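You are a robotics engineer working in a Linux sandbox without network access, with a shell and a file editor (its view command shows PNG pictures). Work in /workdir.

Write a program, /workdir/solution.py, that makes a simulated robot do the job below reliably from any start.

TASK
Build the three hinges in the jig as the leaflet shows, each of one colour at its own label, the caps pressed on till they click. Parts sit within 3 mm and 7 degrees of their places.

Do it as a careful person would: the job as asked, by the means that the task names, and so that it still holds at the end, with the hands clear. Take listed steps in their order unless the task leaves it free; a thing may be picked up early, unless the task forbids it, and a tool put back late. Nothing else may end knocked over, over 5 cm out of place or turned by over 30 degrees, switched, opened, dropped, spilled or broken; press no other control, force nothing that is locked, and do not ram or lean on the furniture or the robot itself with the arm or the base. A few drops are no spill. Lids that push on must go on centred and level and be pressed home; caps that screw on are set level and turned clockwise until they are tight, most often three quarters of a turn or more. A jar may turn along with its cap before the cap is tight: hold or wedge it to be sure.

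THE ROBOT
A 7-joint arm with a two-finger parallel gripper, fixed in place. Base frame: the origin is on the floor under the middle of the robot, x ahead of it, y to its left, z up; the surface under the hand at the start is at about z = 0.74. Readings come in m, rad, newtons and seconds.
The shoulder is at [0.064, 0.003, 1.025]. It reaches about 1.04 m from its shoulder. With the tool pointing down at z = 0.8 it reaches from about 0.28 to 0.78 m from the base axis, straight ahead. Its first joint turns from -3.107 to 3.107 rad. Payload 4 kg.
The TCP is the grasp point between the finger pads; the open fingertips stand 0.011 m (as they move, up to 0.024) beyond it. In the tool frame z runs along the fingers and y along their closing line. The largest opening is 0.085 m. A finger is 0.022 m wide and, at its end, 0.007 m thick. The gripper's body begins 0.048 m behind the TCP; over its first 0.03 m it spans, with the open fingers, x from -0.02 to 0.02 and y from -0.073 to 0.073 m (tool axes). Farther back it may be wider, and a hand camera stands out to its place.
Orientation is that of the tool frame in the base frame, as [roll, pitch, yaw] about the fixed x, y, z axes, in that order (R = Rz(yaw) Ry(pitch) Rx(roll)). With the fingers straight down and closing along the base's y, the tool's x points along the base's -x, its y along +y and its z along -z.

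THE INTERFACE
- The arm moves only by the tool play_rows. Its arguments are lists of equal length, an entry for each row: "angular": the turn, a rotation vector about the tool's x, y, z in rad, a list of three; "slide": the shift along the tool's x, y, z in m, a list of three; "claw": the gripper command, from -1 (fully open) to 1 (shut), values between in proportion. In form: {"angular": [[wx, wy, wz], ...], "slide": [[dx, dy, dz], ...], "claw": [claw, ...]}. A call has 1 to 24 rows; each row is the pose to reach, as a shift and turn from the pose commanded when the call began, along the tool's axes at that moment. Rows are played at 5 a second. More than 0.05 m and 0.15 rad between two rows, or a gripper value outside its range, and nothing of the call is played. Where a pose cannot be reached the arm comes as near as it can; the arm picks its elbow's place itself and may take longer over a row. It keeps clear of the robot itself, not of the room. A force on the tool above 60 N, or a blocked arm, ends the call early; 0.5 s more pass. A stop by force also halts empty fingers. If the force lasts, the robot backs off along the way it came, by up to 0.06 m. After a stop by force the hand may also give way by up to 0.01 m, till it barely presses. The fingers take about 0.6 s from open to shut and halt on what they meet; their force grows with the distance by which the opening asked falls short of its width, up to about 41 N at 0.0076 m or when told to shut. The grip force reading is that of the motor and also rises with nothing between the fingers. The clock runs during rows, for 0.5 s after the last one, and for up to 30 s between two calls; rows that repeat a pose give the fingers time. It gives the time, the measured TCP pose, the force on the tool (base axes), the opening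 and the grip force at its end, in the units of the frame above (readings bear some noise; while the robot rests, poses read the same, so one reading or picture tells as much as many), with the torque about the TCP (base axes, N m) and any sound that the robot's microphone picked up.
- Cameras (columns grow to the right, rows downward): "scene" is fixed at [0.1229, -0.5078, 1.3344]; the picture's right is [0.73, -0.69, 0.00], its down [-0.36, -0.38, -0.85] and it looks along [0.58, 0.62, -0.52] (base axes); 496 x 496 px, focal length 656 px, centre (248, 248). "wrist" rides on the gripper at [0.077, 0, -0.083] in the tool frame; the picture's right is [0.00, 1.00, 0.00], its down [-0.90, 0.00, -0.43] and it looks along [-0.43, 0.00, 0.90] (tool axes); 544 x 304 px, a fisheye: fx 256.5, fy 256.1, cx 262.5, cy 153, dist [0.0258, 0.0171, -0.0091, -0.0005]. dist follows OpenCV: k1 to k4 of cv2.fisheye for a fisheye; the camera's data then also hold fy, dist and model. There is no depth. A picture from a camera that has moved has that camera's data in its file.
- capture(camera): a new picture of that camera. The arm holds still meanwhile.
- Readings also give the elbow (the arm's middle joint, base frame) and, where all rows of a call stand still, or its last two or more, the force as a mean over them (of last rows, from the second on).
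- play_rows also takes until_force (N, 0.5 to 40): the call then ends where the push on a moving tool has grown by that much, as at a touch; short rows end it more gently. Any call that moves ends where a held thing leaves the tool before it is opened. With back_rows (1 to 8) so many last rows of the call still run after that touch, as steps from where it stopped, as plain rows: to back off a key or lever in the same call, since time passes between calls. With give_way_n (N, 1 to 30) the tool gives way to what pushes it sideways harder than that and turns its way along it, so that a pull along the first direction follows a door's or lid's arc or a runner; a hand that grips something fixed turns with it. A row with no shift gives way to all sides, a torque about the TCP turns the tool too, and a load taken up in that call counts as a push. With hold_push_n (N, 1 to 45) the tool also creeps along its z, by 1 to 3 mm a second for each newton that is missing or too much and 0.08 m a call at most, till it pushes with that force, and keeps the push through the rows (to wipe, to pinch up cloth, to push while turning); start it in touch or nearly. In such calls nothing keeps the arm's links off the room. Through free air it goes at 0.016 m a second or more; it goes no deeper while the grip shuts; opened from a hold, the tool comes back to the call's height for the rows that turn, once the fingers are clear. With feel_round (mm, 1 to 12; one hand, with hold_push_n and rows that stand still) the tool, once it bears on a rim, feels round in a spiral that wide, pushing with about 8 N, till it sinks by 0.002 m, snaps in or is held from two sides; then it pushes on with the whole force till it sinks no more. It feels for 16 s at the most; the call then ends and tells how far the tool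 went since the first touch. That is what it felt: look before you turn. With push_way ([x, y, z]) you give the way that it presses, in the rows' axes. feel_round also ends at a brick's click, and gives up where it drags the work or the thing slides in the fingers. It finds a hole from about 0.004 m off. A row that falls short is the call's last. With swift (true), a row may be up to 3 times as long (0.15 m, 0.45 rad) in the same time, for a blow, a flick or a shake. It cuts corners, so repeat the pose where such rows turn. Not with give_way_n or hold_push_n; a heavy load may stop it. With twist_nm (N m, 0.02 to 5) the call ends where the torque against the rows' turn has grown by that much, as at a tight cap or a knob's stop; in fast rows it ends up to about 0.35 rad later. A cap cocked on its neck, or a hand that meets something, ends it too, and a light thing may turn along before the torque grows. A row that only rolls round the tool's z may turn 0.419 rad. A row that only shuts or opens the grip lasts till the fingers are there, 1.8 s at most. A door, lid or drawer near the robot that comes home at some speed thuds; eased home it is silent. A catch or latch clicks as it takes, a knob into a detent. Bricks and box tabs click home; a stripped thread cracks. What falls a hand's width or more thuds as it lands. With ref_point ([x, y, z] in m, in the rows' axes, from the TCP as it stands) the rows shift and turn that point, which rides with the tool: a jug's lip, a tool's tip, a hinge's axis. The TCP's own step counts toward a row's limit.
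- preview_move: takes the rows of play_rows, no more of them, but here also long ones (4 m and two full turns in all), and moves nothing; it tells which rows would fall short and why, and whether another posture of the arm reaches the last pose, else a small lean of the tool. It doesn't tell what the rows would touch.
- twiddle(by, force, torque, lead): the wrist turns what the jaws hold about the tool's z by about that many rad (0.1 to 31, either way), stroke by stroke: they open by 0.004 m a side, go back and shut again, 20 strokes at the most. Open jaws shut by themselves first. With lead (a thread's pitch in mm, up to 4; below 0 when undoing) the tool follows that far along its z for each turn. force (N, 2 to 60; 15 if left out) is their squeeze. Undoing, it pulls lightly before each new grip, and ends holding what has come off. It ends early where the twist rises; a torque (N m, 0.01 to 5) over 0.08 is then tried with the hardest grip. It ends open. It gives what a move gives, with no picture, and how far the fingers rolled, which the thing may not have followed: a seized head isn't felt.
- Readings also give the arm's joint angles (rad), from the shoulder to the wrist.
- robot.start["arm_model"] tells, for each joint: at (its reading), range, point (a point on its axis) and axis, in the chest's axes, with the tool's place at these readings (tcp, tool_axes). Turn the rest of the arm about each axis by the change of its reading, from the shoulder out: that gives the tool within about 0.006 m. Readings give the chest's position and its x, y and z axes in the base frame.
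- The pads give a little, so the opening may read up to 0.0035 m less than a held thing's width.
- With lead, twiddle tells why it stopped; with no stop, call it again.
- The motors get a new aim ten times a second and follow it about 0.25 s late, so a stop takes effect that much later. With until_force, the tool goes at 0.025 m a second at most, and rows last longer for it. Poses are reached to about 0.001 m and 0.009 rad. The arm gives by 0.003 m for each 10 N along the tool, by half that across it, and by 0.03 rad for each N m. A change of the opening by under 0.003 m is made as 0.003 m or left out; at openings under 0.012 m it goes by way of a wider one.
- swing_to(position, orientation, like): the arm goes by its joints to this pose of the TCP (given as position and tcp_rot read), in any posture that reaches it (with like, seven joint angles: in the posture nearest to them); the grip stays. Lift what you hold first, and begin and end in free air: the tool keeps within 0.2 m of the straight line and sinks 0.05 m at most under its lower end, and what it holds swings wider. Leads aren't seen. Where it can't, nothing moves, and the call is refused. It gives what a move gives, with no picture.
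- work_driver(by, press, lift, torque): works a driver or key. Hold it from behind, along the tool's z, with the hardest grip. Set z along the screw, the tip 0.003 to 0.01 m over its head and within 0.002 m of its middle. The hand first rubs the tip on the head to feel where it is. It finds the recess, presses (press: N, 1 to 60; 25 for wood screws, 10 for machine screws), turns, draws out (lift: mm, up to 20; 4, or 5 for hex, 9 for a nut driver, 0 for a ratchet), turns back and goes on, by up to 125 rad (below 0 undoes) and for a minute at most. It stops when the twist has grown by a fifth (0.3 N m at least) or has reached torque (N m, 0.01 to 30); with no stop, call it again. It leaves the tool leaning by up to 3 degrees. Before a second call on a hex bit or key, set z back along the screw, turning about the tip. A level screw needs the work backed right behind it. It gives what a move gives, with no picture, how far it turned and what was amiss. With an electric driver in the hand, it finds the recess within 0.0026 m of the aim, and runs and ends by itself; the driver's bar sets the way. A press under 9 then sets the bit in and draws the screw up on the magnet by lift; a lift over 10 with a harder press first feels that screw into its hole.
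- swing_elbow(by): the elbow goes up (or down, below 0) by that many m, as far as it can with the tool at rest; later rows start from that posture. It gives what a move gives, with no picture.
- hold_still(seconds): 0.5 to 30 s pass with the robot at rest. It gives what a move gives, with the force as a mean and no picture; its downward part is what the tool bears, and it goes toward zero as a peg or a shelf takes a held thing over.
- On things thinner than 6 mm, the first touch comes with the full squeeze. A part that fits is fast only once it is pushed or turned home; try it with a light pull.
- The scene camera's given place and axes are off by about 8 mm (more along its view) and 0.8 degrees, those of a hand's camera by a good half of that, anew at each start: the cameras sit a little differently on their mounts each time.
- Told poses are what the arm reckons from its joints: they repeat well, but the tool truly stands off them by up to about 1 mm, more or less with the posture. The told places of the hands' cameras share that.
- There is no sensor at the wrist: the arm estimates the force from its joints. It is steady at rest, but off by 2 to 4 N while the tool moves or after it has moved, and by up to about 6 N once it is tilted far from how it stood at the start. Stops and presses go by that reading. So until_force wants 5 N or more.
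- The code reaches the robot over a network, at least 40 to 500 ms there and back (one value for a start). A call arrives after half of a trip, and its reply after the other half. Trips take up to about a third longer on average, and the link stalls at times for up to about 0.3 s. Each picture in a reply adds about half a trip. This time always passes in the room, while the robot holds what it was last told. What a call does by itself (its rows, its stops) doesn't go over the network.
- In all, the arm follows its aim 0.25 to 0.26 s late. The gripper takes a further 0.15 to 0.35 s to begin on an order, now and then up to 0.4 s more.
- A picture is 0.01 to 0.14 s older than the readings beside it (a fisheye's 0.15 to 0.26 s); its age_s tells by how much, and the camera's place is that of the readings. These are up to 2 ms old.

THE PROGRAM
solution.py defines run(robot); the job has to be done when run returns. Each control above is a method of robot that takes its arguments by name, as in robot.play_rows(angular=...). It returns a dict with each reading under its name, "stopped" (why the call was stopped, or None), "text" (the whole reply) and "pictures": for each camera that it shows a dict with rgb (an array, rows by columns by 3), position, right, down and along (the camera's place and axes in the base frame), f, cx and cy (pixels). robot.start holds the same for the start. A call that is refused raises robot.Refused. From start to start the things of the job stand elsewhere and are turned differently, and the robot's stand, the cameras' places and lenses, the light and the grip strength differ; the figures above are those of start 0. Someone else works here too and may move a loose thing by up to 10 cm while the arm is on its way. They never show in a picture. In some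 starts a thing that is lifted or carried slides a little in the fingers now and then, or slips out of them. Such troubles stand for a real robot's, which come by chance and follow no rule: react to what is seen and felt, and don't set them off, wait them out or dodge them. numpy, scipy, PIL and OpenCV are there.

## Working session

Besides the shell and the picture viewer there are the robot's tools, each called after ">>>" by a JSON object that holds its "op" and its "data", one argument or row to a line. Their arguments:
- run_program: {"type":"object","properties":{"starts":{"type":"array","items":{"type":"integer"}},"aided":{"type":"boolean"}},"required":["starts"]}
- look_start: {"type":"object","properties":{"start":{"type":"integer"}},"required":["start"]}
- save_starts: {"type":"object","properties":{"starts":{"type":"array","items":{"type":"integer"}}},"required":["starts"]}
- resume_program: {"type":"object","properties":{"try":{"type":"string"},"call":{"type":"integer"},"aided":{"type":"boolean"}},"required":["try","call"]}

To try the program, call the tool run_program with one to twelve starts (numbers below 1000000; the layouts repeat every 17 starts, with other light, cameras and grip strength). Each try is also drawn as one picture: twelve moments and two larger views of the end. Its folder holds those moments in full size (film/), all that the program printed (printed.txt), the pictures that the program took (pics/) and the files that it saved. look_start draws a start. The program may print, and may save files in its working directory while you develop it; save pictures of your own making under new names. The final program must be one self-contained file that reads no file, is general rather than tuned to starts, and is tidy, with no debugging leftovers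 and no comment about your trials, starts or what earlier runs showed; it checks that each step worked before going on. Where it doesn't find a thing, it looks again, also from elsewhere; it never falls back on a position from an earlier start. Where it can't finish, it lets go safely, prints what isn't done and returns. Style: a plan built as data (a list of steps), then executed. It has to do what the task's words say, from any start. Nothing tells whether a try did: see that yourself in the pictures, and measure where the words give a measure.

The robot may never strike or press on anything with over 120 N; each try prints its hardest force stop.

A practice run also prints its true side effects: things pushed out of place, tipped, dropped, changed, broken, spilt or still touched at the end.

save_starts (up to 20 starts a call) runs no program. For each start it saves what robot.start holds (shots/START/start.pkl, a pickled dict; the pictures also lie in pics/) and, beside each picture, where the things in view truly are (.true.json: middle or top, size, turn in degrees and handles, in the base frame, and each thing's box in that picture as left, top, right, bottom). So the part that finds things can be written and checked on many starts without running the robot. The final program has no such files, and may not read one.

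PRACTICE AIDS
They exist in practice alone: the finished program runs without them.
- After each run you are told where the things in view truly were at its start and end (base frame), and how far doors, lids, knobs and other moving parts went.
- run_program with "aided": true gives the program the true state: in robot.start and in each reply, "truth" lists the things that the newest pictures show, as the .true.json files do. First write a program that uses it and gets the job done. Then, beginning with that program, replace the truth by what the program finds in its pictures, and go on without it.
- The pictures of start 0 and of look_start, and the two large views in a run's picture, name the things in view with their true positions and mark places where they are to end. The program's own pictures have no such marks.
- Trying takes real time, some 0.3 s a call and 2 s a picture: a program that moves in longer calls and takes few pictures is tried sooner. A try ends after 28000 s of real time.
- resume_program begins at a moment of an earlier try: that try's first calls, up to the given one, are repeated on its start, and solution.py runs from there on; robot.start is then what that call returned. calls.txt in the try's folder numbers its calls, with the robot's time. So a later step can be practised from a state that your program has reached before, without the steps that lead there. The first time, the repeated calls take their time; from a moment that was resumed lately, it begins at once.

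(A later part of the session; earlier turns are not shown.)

```bash
cd /workdir && cat src/e_bench.py
```

```text
# ---------------------------------------------------------------- the bench

HINGES = range(len(POCKETS))
COLOURED = LEAVES + ('cap',)
# The share of its edges that has to show. Shiny round parts mirror the floor and show few.
LEAST_SHARE = {'square leaf': 0.33, 'round leaf': 0.33, 'pin': 0.29, 'washer': 0.4, 'cap': 0.2, 'cap holder': 0.5}
LEAFLET_LEAN = turn('x', -0.47)
CLUTTER_HEIGHT = 35.0

# A place is where a part is let go: how deep it goes in, and into or onto which host.
Place = namedtuple('Place', 'pose depth host', defaults=(0.0, None))
# Where each kind of part sits over the floor of its pocket, how far it slides to
# get there, on which kind of part, and from how high above that it is let go.
Seat = namedtuple('Seat', 'pose depth host drop')
SEATS = {
    'square leaf': Seat(shift(), 12.0, None, 0.0),
    'pin': Seat(shift(z=14), 22.0, 'square leaf', 0.0),
    'washer': Seat(shift(z=36), 31.0, 'pin', 3.5),
    'round leaf': Seat(shift(z=41) @ turn('z', PI), 26.0, 'pin', 0.0),
    'cap': Seat(shift(z=70.3), 6.7, 'round leaf', 0.0),
}


def is_blue(colours, grey):
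    red, _, blue = np.moveaxis(colours / grey, -1, 0)
    return blue > 1.35 * red


def is_green(colours, grey):
    red, green, blue = np.moveaxis(colours / grey, -1, 0)
    return green > 1.17 * np.maximum(red, blue)


def is_upright(thing):
    return thing.pose[2, 2] > math.cos(0.05)


def end_over_end(thing):
    middle = shift(z=thing.own_shape.middle[2])
    return thing.pose @ middle @ turn('x', PI) @ inv(middle)


def overlap(a, b):
    apart = norm(a.middle - b.middle)
    return apart < a.shape.radius + b.shape.radius and (
        apart < 11 or (a.distance(b.points()) < -0.3).mean() + (b.distance(a.points()) < -0.3).mean() > 0.04)


class Bench:
    """What is known of the things on the table."""

    def __init__(self):
        self.board = self.jig = self.backdrop = self.leaflet = None
        self.parts, self.holders, self.swatches, self.clutter = [], [], [], np.zeros((0, 3))
        self.grey = None    # the colour of the table, which tells the cast of the pictures
        self.hints = []     # places that are worth a close look
        self.trails = {}    # for a kind of part, more such places around where one was lost
        self.barren = []    # places that have had a close look
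        self.misses = []    # parts that the hand could not take where they seemed to be

    @property
    def slabs(self):
        return [slab for slab in (self.board, self.jig) if slab]

    @property
    def labels(self):
        return [Thing('label', self.jig.pose @ pocket) for pocket in POCKETS]

    @property
    def scenery(self):
        return self.slabs[1:] + self.holders + self.parts

    @property
    def floors(self):
        """The heights of the table, the board and the jig."""
        return self.board.pose[2, 3] + np.array([-BOARD_THICKNESS, 0, JIG_HEIGHT])

    def floor(self, points):
        """The height of the floor under each of the points."""
        over = [(abs(moved(inv(slab.pose), points)[:, :2]) < slab.shape.bounds.high[:2]).all(1) for slab in self.slabs]
        return self.floors[np.sum(over, 0)]

    def ground(self, point):
        return point * (1, 1, 0) + self.floor(point[None]) * UP

    def empty(self, kind):
        """The empty holders for a kind of part."""
        return [holder for holder in self.holders if holder.kind == kind + ' holder']

    def placed(self, kind, hinge):
        return next((part for part in self.parts if part.placed and (part.kind, part.hinge) == (kind, hinge)), None)

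    def seat(self, kind, hinge):
        """The place of a part on its hinge, if that is ready for it."""
        seat = SEATS[kind]
        host = self.placed(seat.host, hinge) if seat.host else self.jig
        if host is None or self.placed(kind, hinge):
            return None
        where = shift(z=seat.drop) @ self.jig.pose @ POCKETS[hinge] @ seat.pose
        if seat.host:
            where[:2, 3] = moved(host.pose, host.shape.bounds.high[2] * UP)[:2]
        return Place(where, seat.depth - seat.drop, host)

    def remove(self, part):
        """The part is taken away; its holder stays."""
        self.parts.remove(part)
        if part.holder:
            self.holders.append(part.bare_holder())
        part.holder = False

    def add(self, part, where, host):
        part.pose, part.holder = where, host in self.holders
        self.parts.append(part)
        if part.holder:
            self.holders.remove(host)

    def loose(self, kind, hinge):
        """The next part for a hinge. One that has left its holder goes first, as it may be in the way."""
        parts = [part for part in self.parts if part.kind == kind and not part.placed and part.hinge in (None, hinge)]
        return min(parts, key=lambda part: (part.hinge is None, part.holder), default=None)

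    def lose(self, part):
        """A part is to be looked for where it was last, and then further and further around."""
        self.hints.append(part.middle)
        spiral = [part.middle + 20 * math.sqrt(k) * turn('z', 2.4 * k)[:3, 0] for k in range(2, 60)]
        self.trails[part.kind], self.barren = iter(spiral), []

    def doubt(self, part):
        """The part counts as unknown till it has had a close look."""
        self.remove(part)
        self.lose(part)

    def miss(self, part):
        self.doubt(part)
        self.misses.append(part)

    def chart(self, views, margin, spacing):
        return Chart(views, self.board.pose, *self.board.shape.bounds.high[:2] + margin, spacing)

    def find_board(self, chart):
        """The board's frame has x along it and y away from the robot."""
        height = self.jig.pose[2, 3] if self.jig else TABLE_HEIGHT + BOARD_THICKNESS
        colours, seen = chart.blend(height)
        blueness = (colours[..., 2] + 1) / (colours[..., 0] + 1)
        self.grey = np.median(colours[seen & (blueness <= np.median(blueness[seen]))], 0) + 1
        where, length, width = chart.rectangle(seen & is_blue(colours, self.grey), height)
        if width < 100:
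            raise Trouble('the board is not in sight')
        if where[:2, 1] @ where[:2, 3] < 0:
            where = where @ turn('z', PI)
        slab = Box((-length / 2, length / 2), (-width / 2, width / 2), (-BOARD_THICKNESS, 0))
        self.board = Thing('board', where, shape=Shape([slab], spacing=20))
        # Till the leaflet is seen, the hand keeps away from the back of the board.
        self.leaflet = Thing('leaflet', where @ shift(0, width / 2 + 15, -BOARD_THICKNESS) @ LEAFLET_LEAN)

    def spot_jig(self, views):
        """The rough pose of the jig, which may be the wrong way round."""
        chart = self.chart(views, 20, 2)
        colours, seen = chart.blend(self.floors[2])
        where, length, _ = chart.rectangle(seen & is_green(colours, self.grey), self.floors[2])
        if not 270 < length < 330:
            raise Trouble('the jig is not in sight')
        return where @ shift(z=-JIG_HEIGHT)

    def find_jig(self, rough, views):
        """Fits the jig to each view alone, and then together with the camera's mount, which it returns."""
        trials = []
        for where in yaws(rough, 2):
            singles = [Thing('jig', where) for _ in views]
            for jig, view in zip(singles, views):
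                align(jig, [view], [], (18, 18, 0, 0, 0, 0))
                fit([jig], [view], [], LEVEL, (6, 5, 4, 3, 2, 1.5))
            rows = np.vstack([np.c_[np.eye(3), -view.camera[:3, :3]] for view in views])
            place, offset = np.linalg.lstsq(rows, np.ravel([jig.pose[:3, 3] for jig in singles]), None)[0].reshape(2, 3)
            jig = Thing('jig', pose(singles[0].pose[:3, :3], place))
            tried = [View(view.picture, shift(*offset), WIDEST, 6) for view in views]
            mount = shift(*offset) @ fit([jig], tried, [], LEVEL, (7, 6, 5, 4, 3, 2, 2, 1.5, 1.5), calibrate=True)
            trials.append(([evidence(jig, [view], []).share for view in tried], jig, mount))
        shares, jig, mount = max(trials, key=lambda trial: sum(trial[0]))
        if min(shares) < 0.45:
            raise Trouble('the jig does not show clearly')
        self.jig = jig
        return mount

    def read_labels(self, views):
        swatch = lattice(np.arange(-18, 0, 2), np.arange(-29, -18, 2), [POCKET_DEPTH])
        patches = [moved(label.pose, swatch) for label in self.labels]
        self.swatches = [paint(points, best_views(points[0], views, 4)) for points in patches]
        self.backdrop = Backdrop(self.jig, views)

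    def find_surroundings(self, views):
        """Finds the leaflet, and marks whatever else stands on the table as clutter."""
        chart = self.chart(views, 150, 3)
        colours, seen = chart.blend(self.floors[0])
        local = moved(inv(self.board.pose), chart.places)
        beside, behind = (local[..., :2] - self.board.shape.bounds.high[:2]).transpose(2, 0, 1)
        outside = (abs(local[..., :2]) - self.board.shape.bounds.high[:2]).max(2)
        off_board = seen & (outside > 8)
        tint = np.log((colours + 1) / (np.median(colours[off_board & (outside < 50)], 0) + 1))
        bright = off_board & (tint[..., 0] > 0.27)
        odd = ndimage.binary_opening(bright | off_board & (np.ptp(tint, axis=2) > 0.3), iterations=2)
        self.clutter = chart.places[::3, ::3][odd[::3, ::3]] + self.floors[0] * UP

        sheet = chart.largest(bright & (behind > 0) & (behind < 110) & (outside == behind))
        if len(sheet):
            x, y, _ = moved(inv(self.board.pose), sheet).T
            left, right = sheet[(y + 0.12 * x).argmin()], sheet[(y - 0.12 * x).argmin()]
            foot = shift(*(left + right) / 2 + self.floors[0] * UP) @ turn('z', bearing(right - left))
            leaflet = Thing('leaflet', foot @ LEAFLET_LEAN)
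            fit([leaflet], views, [], (6, 6, 0.01, 0.03, 1e-4, 0.05), (6, 4, 3, 2, 1.5), foot)
            if norm(right - left) > 300 and angle_between(foot[:3, 0], self.board.pose[:3, 0]) < 0.15:
                self.leaflet = leaflet

    def mute(self, views):
        """Readies views for a search."""
        for view in views:
            view.mute(self.backdrop)

    def besides(self, thing):
        return [other for other in self.scenery if other is not thing]

    def blots(self, thing, views):
        others = [other for other in self.holders + self.parts if norm(other.middle - thing.middle) > 11]
        return [Blot(view, thing.middle, others, self.slabs) for view in views]

    def refine(self, thing, views):
        """Fits a thing that rests on its floor. The yaw of a lying cap shows best in its silhouette."""
        if thing.kind == 'cap' and not is_upright(thing):
            fit_silhouette(thing, self.blots(thing, views))
        else:
            fit([thing], views, self.scenery, RESTING)

    def settle(self, part, views):
        """Fits a part that may lean. If it all but stands, or lies level, or touches the floor, it does so."""
        fit([part], views, self.scenery, FREE, (8, 6, 5, 4, 3, 3, 2, 2, 1.5, 1.5))
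        axis, middle = part.pose[:3, 2], shift(*part.middle)
        for way, slack in ((UP, 0.1), (unit(axis * (1, 1, 0)), 0.15 * (part.kind == 'pin'))):
            if angle_between(axis, way) < slack:
                part.pose = middle @ twist(np.r_[0, 0, 0, np.cross(axis, way)]) @ inv(middle) @ part.pose
        gap = (part.points()[:, 2] - self.floor(part.points())).min()
        if abs(gap) < 3 or is_upright(part):
            part.pose = shift(z=-gap) @ part.pose

    def odds_of(self, pin):
        """What speaks for or against the way in which a fallen pin lies, as a share of its edges."""
        points, axis, props = pin.points(), pin.pose[:3, 2], self.slabs[:1] + self.besides(pin)
        gaps = np.min([prop.distance(points) for prop in props] + [points[:, 2] - self.floors[0]], 0)
        along = (points - pin.middle) @ axis
        if max(gaps[along > -3].min(), gaps[along < 3].min()) > 3:      # nothing bears one half of it
            return -0.15
        if any(pin.distance(moved(holder.pose, [17 * UP])) < 6 for holder in self.empty('pin')):
            return 0.07
        return -0.06 if abs(axis[2]) > 0.01 else 0.0

    def judge(self, thing, views):
        """The evidence for a thing, less what an empty holder or a long straight edge would explain."""
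        found = evidence(thing, views, self.scenery)
        if thing.holder:
            bare = evidence(thing.bare_holder(), views, self.besides(thing))
            if bare.share > 0.6 and bare.weight > found.weight:
                return Evidence(0.0, 0.0)
        if thing.kind == 'cap':
            match = blot_match(thing, self.blots(thing, views))
            return Evidence(found.share + match - 0.7, found.weight + 200 * (match - 0.92))
        if thing.looks is SLIM_PIN:
            beyond = [Thing('pin', thing.pose @ shift(z=z)) for z in (-50, 50)]
            echo, odds = max(0, *[evidence(other, views, self.scenery).share for other in beyond]), self.odds_of(thing)
            return Evidence(found.share - echo + odds, found.weight * (1 - echo / max(found.share, 0.1)) + 120 * odds)
        return found

    def lacks(self, kind, holder=False):
        """Whether one more thing of the kind, and its holder too, can be on the bench."""
        kinds = [thing.kind for thing in self.parts + self.holders]
        kinds += [part.kind + ' holder' for part in self.parts if part.holder]
        return all(kinds.count(name) < len(HINGES) for name in [kind] + [kind + ' holder'] * holder)

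    @property
    def complete(self):
        return not any(map(self.lacks, SEATS))

    def is_vacant(self, thing):
        """Whether there is room for one more such thing where it is."""
        x, y, _ = moved(inv(self.leaflet.pose), thing.middle)
        if not self.lacks(thing.kind, thing.holder and not thing.host):
            return False
        if abs(x) < self.leaflet.shape.bounds.high[0] and y > -8:
            return False
        if sum(miss.kind == thing.kind and norm(miss.middle - thing.middle) < 5 for miss in self.misses) > 2:
            return False
        cocked_in = {'pin': 'pin holder', 'washer': 'washer holder'}.get(thing.kind)
        others = [other for other in self.holders + self.parts if other.kind != cocked_in]
        return bool(thing.host) or (self.jig.distance(thing.points()).min() > -2.5
                                    and not any(overlap(thing, other) for other in others))

    def is_plausible(self, thing, views):
        """Notes the thing's paint, and tells whether it has room and is not just a patch of the floor."""
        if not self.is_vacant(thing):
            return False
        thing.paint = paint(upper_side(thing), best_views(thing.middle, views, 4))
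        mirrors_floor = thing.kind == 'pin' and thing.looks is not SLIM_PIN
        return mirrors_floor or not (is_blue(thing.paint, self.grey) or is_green(thing.paint, self.grey))

    def resting(self, chart):
        """Guesses at the things that are lacking, in each way of resting, at the likeliest places of the chart."""
        guesses = []
        for rest in RESTS:
            floors = self.floors[1:2] if rest.holder else self.floors
            for floor in floors if self.lacks(rest.kind, rest.holder) else ():
                shape = Thing(rest.kind, rest.pose, rest.holder).looks
                things = (Thing(rest.kind, where, rest.holder)
                          for where in chart.matches(shape, rest.pose, floor, rest.level, rest.turns))
                guesses += itertools.islice((thing for thing in things if self.is_vacant(thing)
                                             and (self.floor(thing.points()) == floor).mean() > 0.3), 14)
        for thing in guesses:
            self.refine(thing, best_views(thing.middle, chart.views, 4))
        return guesses

    def fallen_caps(self, place, floors, views):
        """Guesses at a cap near the place: by its silhouette, and about the best of those by its edges."""
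        def resting_at(middle, floor, where):
            return Thing('cap', shift(*(middle - moved(where, SHAPES['cap'].middle))[:2], floor) @ where)

        guesses = [(floor, resting_at(place, floor, where)) for floor in floors for where in CAP_RESTS]
        for (_, thing), reach in itertools.product(guesses, (16, 4)):
            fit_silhouette(thing, self.blots(thing, views), reach)
        floor, best = max(guesses, key=lambda guess: self.judge(guess[1], views).weight)
        turned = [resting_at(best.middle, floor, yaw @ where) for yaw in yaws(shift(), 14) for where in CAP_RESTS[1:4]]
        for thing in turned:
            fit([thing], views, self.scenery, (2, 2, 0.01, 1e-4, 1e-4, 0.2), (4, 3, 2, 1.5))
        return [thing for _, thing in guesses] + turned

    def leaning(self, kind, place, views):
        """Guesses at a part that lies in any way near the place."""
        xs = np.arange(-24, 25, 3)
        floors = np.unique(self.floor(place + 1.8 * lattice(xs, xs, [0])))
        if kind == 'cap':
            return self.fallen_caps(place, floors, views)
        heights = np.add.outer(floors, [0] if kind in LEAVES else [0, 6, 12]).ravel()
        spots, known = place * (1, 1, 0) + lattice(xs, xs, heights), self.holders + self.parts + self.labels
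        guesses = search_around(kind, spots, views, known, 40)
        for thing in guesses:
            self.settle(thing, views)
        return guesses

    def perched(self, kind, place, views):
        """Guesses at a part that has dropped into a holder or onto its seat near the place."""
        guesses = [Thing(kind, holder.pose, True, host=holder) for holder in self.empty(kind)]
        for seat in filter(None, (self.seat(kind, hinge) for hinge in HINGES)):
            poses = yaws(shift(z=-SEATS[kind].drop) @ seat.pose, 24 if kind == 'round leaf' else 1)
            guesses += [Thing(kind, where, host=seat.host) for where in poses]
        guesses = [thing for thing in guesses if norm((thing.middle - place)[:2]) < 30]
        for thing in guesses:
            fit([thing], views, self.scenery, (0.4, 0.4, 0.5, 0.01, 0.01, 0.15), (4, 3, 2, 1.5), thing.pose)
        return self.ranked(guesses, views, 1.4)[:1]

    def match_labels(self, new):
        """Gives a new part and the other loose ones of its kind the hinges whose labels they match, if they all do."""
        loose = [part for part in self.parts if part.kind == new.kind and not part.placed] + [new]
        free = [hinge for hinge in HINGES if not self.placed(new.kind, hinge)]
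        gaps = {hinges: [colour_gap(part.paint, self.swatches[hinge]) for part, hinge in zip(loose, hinges)]
                for hinges in itertools.permutations(free, len(loose))}
        best = min(gaps, key=lambda hinges: sum(gaps[hinges]))
        if max(gaps[best]) > 1.0:
            return False
        for part, hinge in zip(loose, best):
            part.hinge = hinge
        return True

    def ranked(self, things, views, strictness=1.0):
        """The things that the views bear out, the best attested first."""
        verdicts = [(self.judge(thing, best_views(thing.middle, views, 4)), thing) for thing in things]
        return [thing for found, thing in sorted(verdicts, key=lambda verdict: -verdict[0].weight)
                if found.share > strictness * LEAST_SHARE[thing.kind]]

    def accept(self, thing, views):
        if self.is_plausible(thing, views) and (thing.kind not in COLOURED or self.match_labels(thing)):
            (self.parts if thing.kind in SEATS else self.holders).append(thing)
            self.holders = [holder for holder in self.holders if holder is not thing.host]

    def is_promising(self, place):
        return sum(norm((place - other)[:2]) < 15 for other in self.barren) < 2

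    def hint_at(self, guesses, views):
        """Hints at the first few places where guesses are left over. On the plain board, faint ones count too."""
        guesses = [thing for thing in guesses if self.is_vacant(thing) and self.is_promising(thing.middle)]
        on_board = [thing for thing in guesses if self.board.distance(thing.middle[None]) < 45]
        limit = len(self.hints) + 4
        for thing in self.ranked(guesses, views) + self.ranked(on_board, views, 0.6):
            if len(self.hints) < limit and all(norm((thing.middle - hint)[:2]) > 25 for hint in self.hints):
                self.hints.append(thing.middle)

    def is_ambiguous(self, part, views):
        """Whether a leaf might as well be one of the other kind. From above they look much alike."""
        if part.kind not in LEAVES:
            return False
        views, twin = best_views(part.middle, views, 4), Thing(LEAVES[part.kind == LEAVES[0]], part.pose)
        found, rival = (evidence(thing, views, self.besides(part)) for thing in (part, twin))
        return found.share < rival.share or found.weight < rival.weight + 12

    def find_parts(self, views, margin):
        """Takes the parts that clearly stand upright as found, and hints at the others."""
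        self.mute(views)
        guesses = self.resting(self.chart(views, margin, 1.3))
        for thing in self.ranked(guesses, views):
            self.accept(thing, views)
        for part in list(self.parts):
            if not is_upright(part) or not self.ranked([part], views, 1.2) or self.is_ambiguous(part, views):
                self.parts.remove(part)
                self.hints.append(part.middle)
        self.hint_at(guesses, views)

    def recheck(self, views):
        """Forgets the loose parts that no longer show in their places."""
        for part in [part for part in self.parts if not part.placed and not self.ranked([part], views)]:
            self.remove(part)

    def changes(self, views, earlier):
        """The places where something has come since the earlier views, the plainest first."""
        chart = self.chart([view.news(before, self.holders + self.parts) for view, before in zip(views, earlier)], 150, 2)
        scores = cv2.GaussianBlur(chart.blend(self.floors[1] + 10)[0][..., 0], (0, 0), 5)
        return list(filter(self.is_promising, (chart.places[peak] for peak in peaks(scores, 21, 0.004))))

    def recognise(self, place, views):
        """Takes the part that close views show at a place as found. If it lies to one side, that is a new hint."""
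        self.mute(views)
        guesses, perched = self.resting(Chart(views, shift(*place), 45, 45)), []
        for kind in filter(self.lacks, SEATS):
            guesses += self.leaning(kind, place, views)
            perched += self.perched(kind, place, views)
        guesses = self.ranked(filter(self.is_vacant, guesses), views)[:12]
        guesses += [Thing(thing.kind, end_over_end(thing)) for thing in guesses if thing.kind in LEAVES]
        guesses = [thing for thing in guesses if thing.kind == 'cap' or self.judge(thing, views).weight > 15]
        for thing in perched + self.ranked(guesses, views, 1.3):
            if thing.host or norm((thing.middle - place)[:2]) < 18:
                self.accept(thing, views)
            elif thing.kind in SEATS and self.is_plausible(thing, views):
                self.hints.insert(0, thing.middle)
                return
```

```bash
cd /workdir && cat src/g_job.py
```

```text
# ---------------------------------------------------------------- the job

# The rounds of the camera over the board: the lines that it follows, its heading
# against the board's y axis, and how far around the board it searches.
Sweep = namedtuple('Sweep', 'lines heading margin')
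SWEEPS = [Sweep((-130, 50), 0.0, 110), Sweep((-240, -70, 90), 0.6, 200), Sweep((-280, -130, 20, 120), -0.6, 250)]
TRUE_ENOUGH = 0.06      # how far a leaf may be turned from its place
TRIES = 10              # how often a part may meet a rim before it is gripped anew
CLOSE_LOOKS = 13        # how many hints are followed before the camera goes round again
STRAIGHT_DOWN = 0.44    # the pitch of the hand at which its camera looks straight down
# By how much a slipped pose in the fingers has to match the picture better than the old one.
SLIP_SHOWS = {'square leaf': -0.01, 'round leaf': -0.01, 'pin': 0.08, 'washer': 0.12, 'cap': 0.12}
DETOURS = [(0, 0), (30, 0), (60, 0), (60, 50), (100, 0), (100, 70), (140, 40), (140, 140), (180, 240)]


class Builder:
    """Carries out the steps of the plan. A step that does not work raises Trouble."""

    def __init__(self, robot):
        self.robot, self.arm, self.bench = robot, Arm(robot), Bench()
        self.mount = None                       # how the camera sits, once that is measured
        self.first_views = []                   # the bench as it was at the start
        self.held = self.grip = None            # the part in the hand, and the tool's pose in its frame

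    # ------------------------------------------------ moving and looking

    def carried(self, tool):
        return self.held and Thing(self.held.kind, tool @ inv(self.grip))

    def check_hold(self):
        if self.held and self.arm.reply['stopped']:
            self.arm.rest()
        if self.held and self.arm.opening < 4:
            lost, self.held = self.carried(self.arm.at), None
            self.bench.lose(lost)
            raise Trouble(f'the {lost.kind} slipped out of the hand')

    def expect(self, arrived, complaint):
        """Raises Trouble if the part has left the hand or a move has not arrived."""
        self.check_hold()
        if not arrived:
            raise Trouble(complaint)

    def way_to(self, goal):
        """Stretches of a path in joint space, raised and drawn in as far as it takes to be clear."""
        arm, space = self.arm, Space(self.bench, self.held)

        def stretch(a, b):
            return lambda t: arm.tool_at(a + t * (b - a))

        def blocked(path):
            count = math.ceil(norm(path(1)[:3, 3] - path(0)[:3, 3]) / 12) + 8
            return sum(not space.lets_pass(tool, arm.opening, self.carried(tool))
                       for tool in map(path, np.linspace(0, 1, count)))

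        ways = []
        for lift, pull in DETOURS:
            raised = [shift(*-pull * unit(end[:3, 3] * (1, 1, 0)) + lift * UP) @ end for end in (arm.aim, goal)]
            stops = [arm.joints(arm.aim, PI)] + [arm.joints(tool, 0.15) for tool in raised + [goal]]
            if all(stop is not None for stop in stops):
                paths = [stretch(a, b) for a, b in zip(stops, stops[1:]) if norm(a - b) > 1e-4]
                ways.append((sum(map(blocked, paths)), paths))
                if not ways[-1][0]:
                    break
        return min(ways, key=lambda way: way[0], default=(0, None))

    def travel(self, goal):
        self.arm.unwind(self.home)
        tight, paths = self.way_to(goal)
        self.expect(paths is not None, 'there is no way for the hand')
        for path in paths:
            self.expect(self.arm.follow(path, 30, **({'until_force': 2 * TOUCH} if tight else {})),
                        'the arm was stopped on its way')
        self.arm.lift_elbow()

    def look(self):
        self.expect(self.arm.rest(), 'the arm does not come to rest')
        picture = self.robot.capture(camera='wrist')['pictures']['wrist']
        if self.mount is None:
            return View(picture, np.eye(4), self.arm.opening, 6)
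        return View(picture, self.mount, self.arm.opening)

    def look_at(self, target, distance, attitudes):
        """Takes pictures of the target, each with the hand near a heading and a pitch, and no two of them alike."""
        views, space = [], Space(self.bench)
        for heading, pitch in attitudes:
            sight, options = (pointing(self.outward + heading, pitch) @ CAMERA)[:3, 2], []
            for swerve, tilt, back in lattice(np.radians(range(-180, 180, 15)), np.radians(range(-25, 60, 10)), (0, 50)):
                hand = pointing(self.outward + heading + swerve, tilt)
                along, eye = (hand @ CAMERA)[:3, 2:].T
                tool = shift(*target - (distance + back) * along - eye) @ hand
                sameness = sum(max(0.4 - angle_between(along, view.camera[:3, 2]), 0) for view in views)
                cost = 4 * angle_between(along, sight) + abs(swerve) + back / 50 + 10 * sameness + self.arm.strain(tool)
                options.append((cost, tool))
            for cost, tool in sorted(options, key=lambda option: option[0]):
                if cost < math.inf and space.lets_pass(shift(z=-10) @ tool, self.arm.opening):
                    self.travel(tool)
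                    views.append(self.look())
                    break
        return views

    @property
    def outward(self):
        return bearing(self.bench.board.pose[:3, 1])

    @property
    def home(self):
        shoulder = self.arm.shoulder
        return shift(*shoulder) @ turn('z', bearing(self.bench.board.pose[:3, 3] - shoulder)) @ shift(420) @ pointing(0, 0)

    def sweep(self, sweep):
        self.arm.grip(WIDEST)
        length = self.bench.board.shape.bounds.high[0] + sweep.margin - 175
        xs, views = spread(-length, length, 160), []
        for y in sweep.lines:
            for x in xs:
                views += self.look_at(moved(self.bench.board.pose, (x, y, 0)), 280, [(sweep.heading, STRAIGHT_DOWN)])
            xs = xs[::-1]
        return views

    # ------------------------------------------------ finding things

    def survey(self):
        """Finds the board, the jig and the parts, and measures how the camera sits on the hand."""
        bench = self.bench
        scene = self.robot.capture(camera='scene') if bench.board else self.robot.start
        bench.find_board(Chart([View(scene['pictures']['scene'])], shift(400), 700, 1100, 4))
        self.arm.swing(self.home)
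        views = self.sweep(SWEEPS[0])
        bench.find_board(bench.chart(views, 140, 2))

        rough = bench.spot_jig(views)
        target = (moved(rough, JIG_HEIGHT * UP) + moved(bench.board.pose, (0, -70, 10))) / 2
        close = self.look_at(target, 215, [(1, 0.1), (2.1, -0.1), (-1, 0.1), (-2.1, -0.1), (0, 0.7)])
        self.mount = bench.find_jig(rough, best_views(target, views, 2) + close)

        self.first_views, close = ([View(view.picture, self.mount, WIDEST) for view in group] for group in (views, close))
        bench.find_board(bench.chart(self.first_views, 140, 2))
        bench.read_labels(self.first_views + close)
        bench.find_surroundings(self.first_views)
        bench.find_parts(self.first_views + close, SWEEPS[0].margin)

    def follow_hints(self):
        """Looks closely at the hinted places, from above and from three sides, till all parts are known."""
        bench = self.bench
        for _ in range(CLOSE_LOOKS):
            if bench.complete or not bench.hints:
                break
            place = bench.ground(bench.hints[0]) + 12 * UP
            self.arm.grip(WIDEST)
            views = self.look_at(place, 175, [(0, STRAIGHT_DOWN), (-1.2, -0.15), (0.6, -0.15), (2.5, -0.1)])
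            bench.hints = [hint for hint in bench.hints if norm((hint - place)[:2]) > 15]
            bench.barren.append(place)
            if len(views) > 1:
                bench.recognise(place, views)
        bench.hints = []

    def search(self, sweep):
        """Goes round for hints. The first round repeats that of the survey, and looks for what has changed."""
        bench, views = self.bench, []
        if sweep is SWEEPS[0]:
            self.arm.grip(WIDEST)
            for earlier in self.first_views:
                self.travel(earlier.tool)
                views.append(self.look())
            bench.recheck(views)
        else:
            views = self.sweep(sweep)
        bench.mute(views)
        bench.hint_at(bench.resting(bench.chart(views, sweep.margin, 1.3)), views)
        if sweep is SWEEPS[0]:
            bench.hints[1:1] = bench.changes(views, self.first_views)[:3]
        for kind in filter(bench.lacks, bench.trails):
            bench.hints += itertools.islice(bench.trails[kind], 5)

    def find(self, kind, hinge):
        """The loose part for a hinge. Any missing part is searched for, and this one further and further round."""
        for sweep in [None] + SWEEPS:
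            if sweep:
                self.search(sweep)
            self.follow_hints()
            if self.bench.loose(kind, hinge) and (sweep or self.bench.complete):
                return self.bench.loose(kind, hinge)
        self.bench.misses, self.bench.barren = [], self.bench.barren[-30:]
        raise Trouble(f'no {kind} is to be found')

    def confirm(self, part, view, strictness):
        if not self.bench.ranked([part], [view], strictness):
            self.bench.doubt(part)
            raise Trouble(f'the {part.kind} is not where it should be')

    def locate(self, part, view):
        """Refines the place of a part. Little shows of a shiny pin, and least of the ends of a fallen one."""
        if part.kind != 'cap' or is_upright(part):
            frame = shift(*part.middle) @ turn('z', bearing(part.pose[:3, 2]))
            lengthwise = 0.1 if part.looks is SLIM_PIN else 1
            align(part, [view], self.bench.scenery, (4 * lengthwise, 4, 0, 0, 0, 0.09 * (part.kind in LEAVES)), frame)
            fit([part], [view], self.bench.scenery, (6 * lengthwise ** 2, *RESTING[1:]), (3, 3, 2, 2, 1.5), frame)
        self.confirm(part, view, 0.6 if part.kind == 'pin' else 1.0)

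    def measure_grip(self, view):
        """Sees how the part sits between the fingers: nearly as it was taken, unless it has clearly slipped."""
        view = View(view.picture, self.mount, self.arm.opening, 0.3)
        kept, slipped = self.carried(view.tool), self.carried(view.tool)
        pads = view.tool @ shift(z=fingertip(self.arm.opening) - 5)
        fit([kept], [view], [], (0.6, 0.4, 0.2, 0.005, 0.006, 0.02), (3, 2, 2, 1.5), pads)

        # A picture tells neither the distance nor the tilt of a short part, nor the tilt of a leaf seen end on.
        short, leaf = kept.shape.radius < 20, kept.kind in LEAVES
        end_on = abs(unit(kept.middle - view.eye) @ kept.pose[:3, 2]) > 0.9
        across, pivot, swivel = 0.2 if short and not end_on else 1, 0.27 * (not (short or leaf and end_on)), 0.27 * leaf
        frame = shift(*pads[:3, 3]) @ turn('z', bearing(pads[:3, 1]) - PI / 2) if short else pads
        align(slipped, [view], [], (0, 0, 9, 0, pivot, swivel), frame)
        fit([slipped], [view], [], (across, 0.5, 3, 0.01, 0.006 + pivot / 3, 0.02 + swivel / 2), (4, 3, 2, 2, 1.5), frame)
        gain = evidence(slipped, [view], []).share - evidence(kept, [view], []).share
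        self.grip = inv((slipped if gain > SLIP_SHOWS[kept.kind] else kept).pose) @ view.tool

    def aim_at(self, place, view):
        """The place, shifted to where the picture shows the mouth or the tip of its host."""
        if place.host is None:
            return place.pose
        host, others = copy.copy(place.host), self.bench.besides(place.host)
        mouth, lean = place.pose @ shift(z=place.depth), 0.02 if host.placed else 1e-4
        doubt_of_height = 0.01 + 3 * norm(view.tool[:2, 2])     # it cancels out while the hand points down
        fit([host], [view], others, (1.2, 1.2, doubt_of_height, lean, lean, 0.02), (4, 3, 2, 1.5), mouth)
        x, y, _ = moved(host.pose @ inv(place.host.pose), mouth[:3, 3]) - mouth[:3, 3]
        return shift(x, y) @ place.pose

    def is_seated(self, part):
        """Looks whether a part that has been let go is down on its seat and faces the right way."""
        view, scenery = self.look(), self.bench.scenery
        upright, base = part.pose, shift(*part.pose[:3, 3])
        align(part, [view], scenery, (0, 0, 6, 0, 0, 0.18 * (part.kind in LEAVES)), base)
        fit([part], [view], scenery, (0.4, 0.4, 1, 0.02, 0.02, 0.05), (3, 2, 2, 1.5), base)
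        error = untwist(inv(upright) @ part.pose)
        self.confirm(part, view, 0.45)
        if error[2] < 5.5 and abs(error[5]) < TRUE_ENOUGH:
            part.pose = shift(z=-error[2]) @ part.pose
            return True
        return False

    # ------------------------------------------------ handling parts

    def tip_height(self, tool, opening):
        corners = moved(tool, np.vstack([pad.corners() for pad in fingers(opening)[:2]]))
        return (corners[:, 2] - self.bench.floor(corners)).min()

    def feel_floor(self, goal, tip):
        """Touches the floor with the fingertips, and returns to the goal, whose height is set true by that."""
        arm = self.arm
        arm.slide(shift(z=-self.tip_height(arm.at, arm.opening) - 7) @ arm.aim, 1.2, until_force=TOUCH)
        goal = shift(z=np.clip(self.tip_height(arm.at, arm.opening), -4, 3)) @ goal
        arm.steer(goal, tip, (2, 0))
        return goal

    def take_hold(self, part, grasp, gape):
        arm = self.arm
        self.travel(shift(z=HOVER) @ part.pose @ grasp.grip)
        arm.grip(grasp.width + gape)
        view = self.look()
        self.locate(part, view)

        goal, tip = part.pose @ grasp.grip @ inv(view.tool) @ arm.at, fingertip(grasp.width) * UP
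        arm.steer(goal, tip, (HOVER - 10, 12, 4, 0))
        if norm(arm.at[:3, 3] - goal[:3, 3]) < 3:
            if self.tip_height(goal, grasp.width) < 2:
                goal = self.feel_floor(goal, tip)
            arm.grip(0)
        if abs(arm.opening - grasp.width) > 4:
            self.bench.miss(part)
            raise Trouble(f'the fingers did not get hold of the {part.kind}')
        off_goal = (inv(goal) @ arm.at)[:3, 3]
        self.held, self.grip = part, grasp.grip @ shift(*off_goal * (1, 0, 1))      # the pads centre it along y

    def pick(self, part, move):
        part.pose = move.start
        self.take_hold(part, move.grasp, move.gape)
        self.bench.remove(part)
        self.expect(self.arm.rise(HOVER), f'the {part.kind} does not come free')

    def aim_over(self, place, side):
        """Brings the held part near its place, a little to one side, and returns the tool's pose that will seat it."""
        tool = place.pose @ self.grip
        aside = unit(tool[:3, 0] * (1, 1, 0)) * -14 + unit(tool[:3, 1] * (1, 1, 0)) * side
        self.travel(shift(*aside + (place.depth + 18) * UP) @ tool)
        view = self.look()
        self.measure_grip(view)
        return self.aim_at(place, view) @ self.grip @ inv(view.tool) @ self.arm.at

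    def lower_into(self, place):
        """Slides the held part down. If it meets a rim, the camera looks again and the aim goes on along a spiral."""
        arm = self.arm
        for k in range(TRIES):
            goal, foot = self.aim_over(place, 10 + 2 * k if k % 2 == 0 else -10), inv(self.grip)[:3, 3]
            aside = turn('z', bearing(goal[:3, 0]))[:3, :2] @ (0.75 * math.cos(2.4 * k), 0.5 * math.sin(2.4 * k))
            if arm.steer(shift(*aside * math.sqrt(max(k - 1, 0))) @ goal, foot, place.depth + np.array([14, 9, 5, 2])):
                arm.slide(shift(z=-place.depth - 3) @ arm.aim, 1.5, until_force=TOUCH)
            self.check_hold()
            left = (moved(arm.at, foot) - moved(goal, foot))[2]
            if not place.host or left < max(0.55 * place.depth, 3):
                return
            self.expect(arm.rise(place.depth + 12 - left), f'the {self.held.kind} is stuck')
        raise Trouble(f'the {self.held.kind} does not go in')

    def let_go(self):
        self.held = None
        self.arm.grip(max(self.arm.opening, 8) + GAPE)
        self.arm.rise(np.clip(TABLE_HEIGHT + 250 - self.arm.at[2, 3], 0, HOVER))

    def press_home(self, cap):
        """Presses a loose cap down with the tips of the shut fingers, and tells whether it has clicked."""
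        arm, tip, clicks = self.arm, fingertip(0) * UP, self.arm.clicks
        crown = moved(cap.pose, CAP_BALL * UP) - KNUCKLE * arm.aim[:3, 2]
        goal = shift(*crown - moved(arm.aim, tip)) @ arm.aim
        arm.grip(0)
        if arm.steer(goal, tip, (12, 6, 3)):
            arm.slide(shift(z=-8) @ arm.aim, 1.5, until_force=TOUCH)
        if arm.clicks == clicks and abs(arm.at[2, 3] - goal[2, 3]) < 4:
            arm.press_till_click()
        self.expect(arm.rise(HOVER / 2), 'the hand does not come free')
        return arm.clicks > clicks

    def push_free(self, part):
        """Pushes a part that cannot be gripped where it is along its floor, with the shut fingertips."""
        arm, push = self.arm, None if part.holder else plan_push(self.arm, self.bench, part)
        if push is None:
            self.bench.miss(part)
            raise Trouble(f'the hand finds no way to take the {part.kind}')
        goal, way = push
        arm.grip(0)
        self.travel(shift(z=HOVER) @ goal)
        if arm.steer(goal, fingertip(0) * UP, (HOVER - 10, 25, 10, 0)):
            arm.slide(shift(*way) @ arm.aim, 2.5, until_force=TOUCH)
            part.pose = shift(*0.75 * (arm.at - goal)[:3, 3]) @ part.pose
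        self.bench.doubt(part)
        self.expect(arm.rise(HOVER), 'the hand does not come free')

    def carry(self, part, seat=None):
        """Moves a part one stage on its way, and tells whether that has brought it home."""
        move, clicks = plan_move(self.arm, self.bench, part, seat), self.arm.clicks
        if not move.grasp:
            self.push_free(part)
            return False
        self.pick(part, move)
        self.lower_into(move.place)
        on_hinge, left = bool(seat) and move.place.host is seat.host, self.carried(self.arm.at)
        self.let_go()
        self.bench.add(part, shift(z=-SEATS[part.kind].drop * on_hinge) @ move.place.pose, move.place.host)
        if not is_upright(part):
            self.bench.doubt(part)
        if on_hinge and part.kind == 'cap':
            return self.arm.clicks > clicks or self.press_home(left)
        return on_hinge and self.is_seated(part)

    def stand_up_fallen(self):
        """Fallen parts are easier to get at while the jig is empty. What fails now is tried again in its turn."""
        tried = []
        for _ in range(2 * len(HINGES)):
            self.follow_hints()
            part = next((part for part in self.bench.parts if not is_upright(part) and part.kind not in tried), None)
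            if part is None:
                return
            try:
                self.carry(part)
            except Trouble as trouble:
                print(f'left for later: {trouble}')
                tried.append(part.kind)
                self.recover()

    def mount_part(self, kind, hinge):
        """Puts a part on its hinge, by way of set-downs where it needs another grip."""
        for _ in range(5):
            part = self.find(kind, hinge)
            part.hinge = hinge
            if self.carry(part, self.bench.seat(kind, hinge)):
                part.placed = True
                return
        raise Trouble(f'the {kind} could not be brought home')

    def set_down(self):
        """Lowers what the hand holds on a free spot, as it hangs."""
        arm, lowest = self.arm, self.carried(self.arm.aim).points()[:, 2].min()
        spot, = Space(self.bench).free_spots(arm.aim[:3, 3], 1)
        over = shift(z=arm.aim[2, 3] - lowest + 30) @ pose(arm.aim[:3, :3])
        self.travel(min((where @ over for where in yaws(spot, 24)), key=arm.strain))
        arm.slide(shift(z=-33) @ arm.aim, 3, until_force=TOUCH)

    def recover(self):
        """Empties the hand and gets it clear of the bench."""
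        with contextlib.suppress(Trouble, self.robot.Refused):
            if self.held:
                self.set_down()
        if self.held:
            self.bench.lose(self.carried(self.arm.at))
        self.let_go()

    def withdraw(self):
        if self.bench.jig:
            self.travel(self.home)


Step = namedtuple('Step', 'name action arguments')
WITHDRAWAL = Step('take the hand away', Builder.withdraw, ())
PLAN = [
    Step('survey the bench', Builder.survey, ()),
    Step('stand fallen parts up', Builder.stand_up_fallen, ()),
    *[Step(f'put the {kind} on hinge {hinge + 1}', Builder.mount_part, (kind, hinge))
      for kind in SEATS for hinge in HINGES],
    WITHDRAWAL,
]
ATTEMPTS = 10
NUMERICAL_ERRORS = (ArithmeticError, IndexError, ValueError, cv2.error)     # a poor picture can cause these


def attempt(builder, step):
    """Tries a step till it works, and tells whether it did."""
    for _ in range(ATTEMPTS):
        try:
            step.action(builder, *step.arguments)
            return True
        except (Trouble, builder.robot.Refused, *NUMERICAL_ERRORS) as trouble:
            print(f'{step.name}: {trouble}')
            builder.recover()
    return False


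def run(robot):
    builder = Builder(robot)
    for index, step in enumerate(PLAN):
        if not attempt(builder, step):
            attempt(builder, WITHDRAWAL)
            print('Not done:', '; '.join(step.name for step in PLAN[index:] if step is not WITHDRAWAL))
            return
    print('The three hinges are built.')
```

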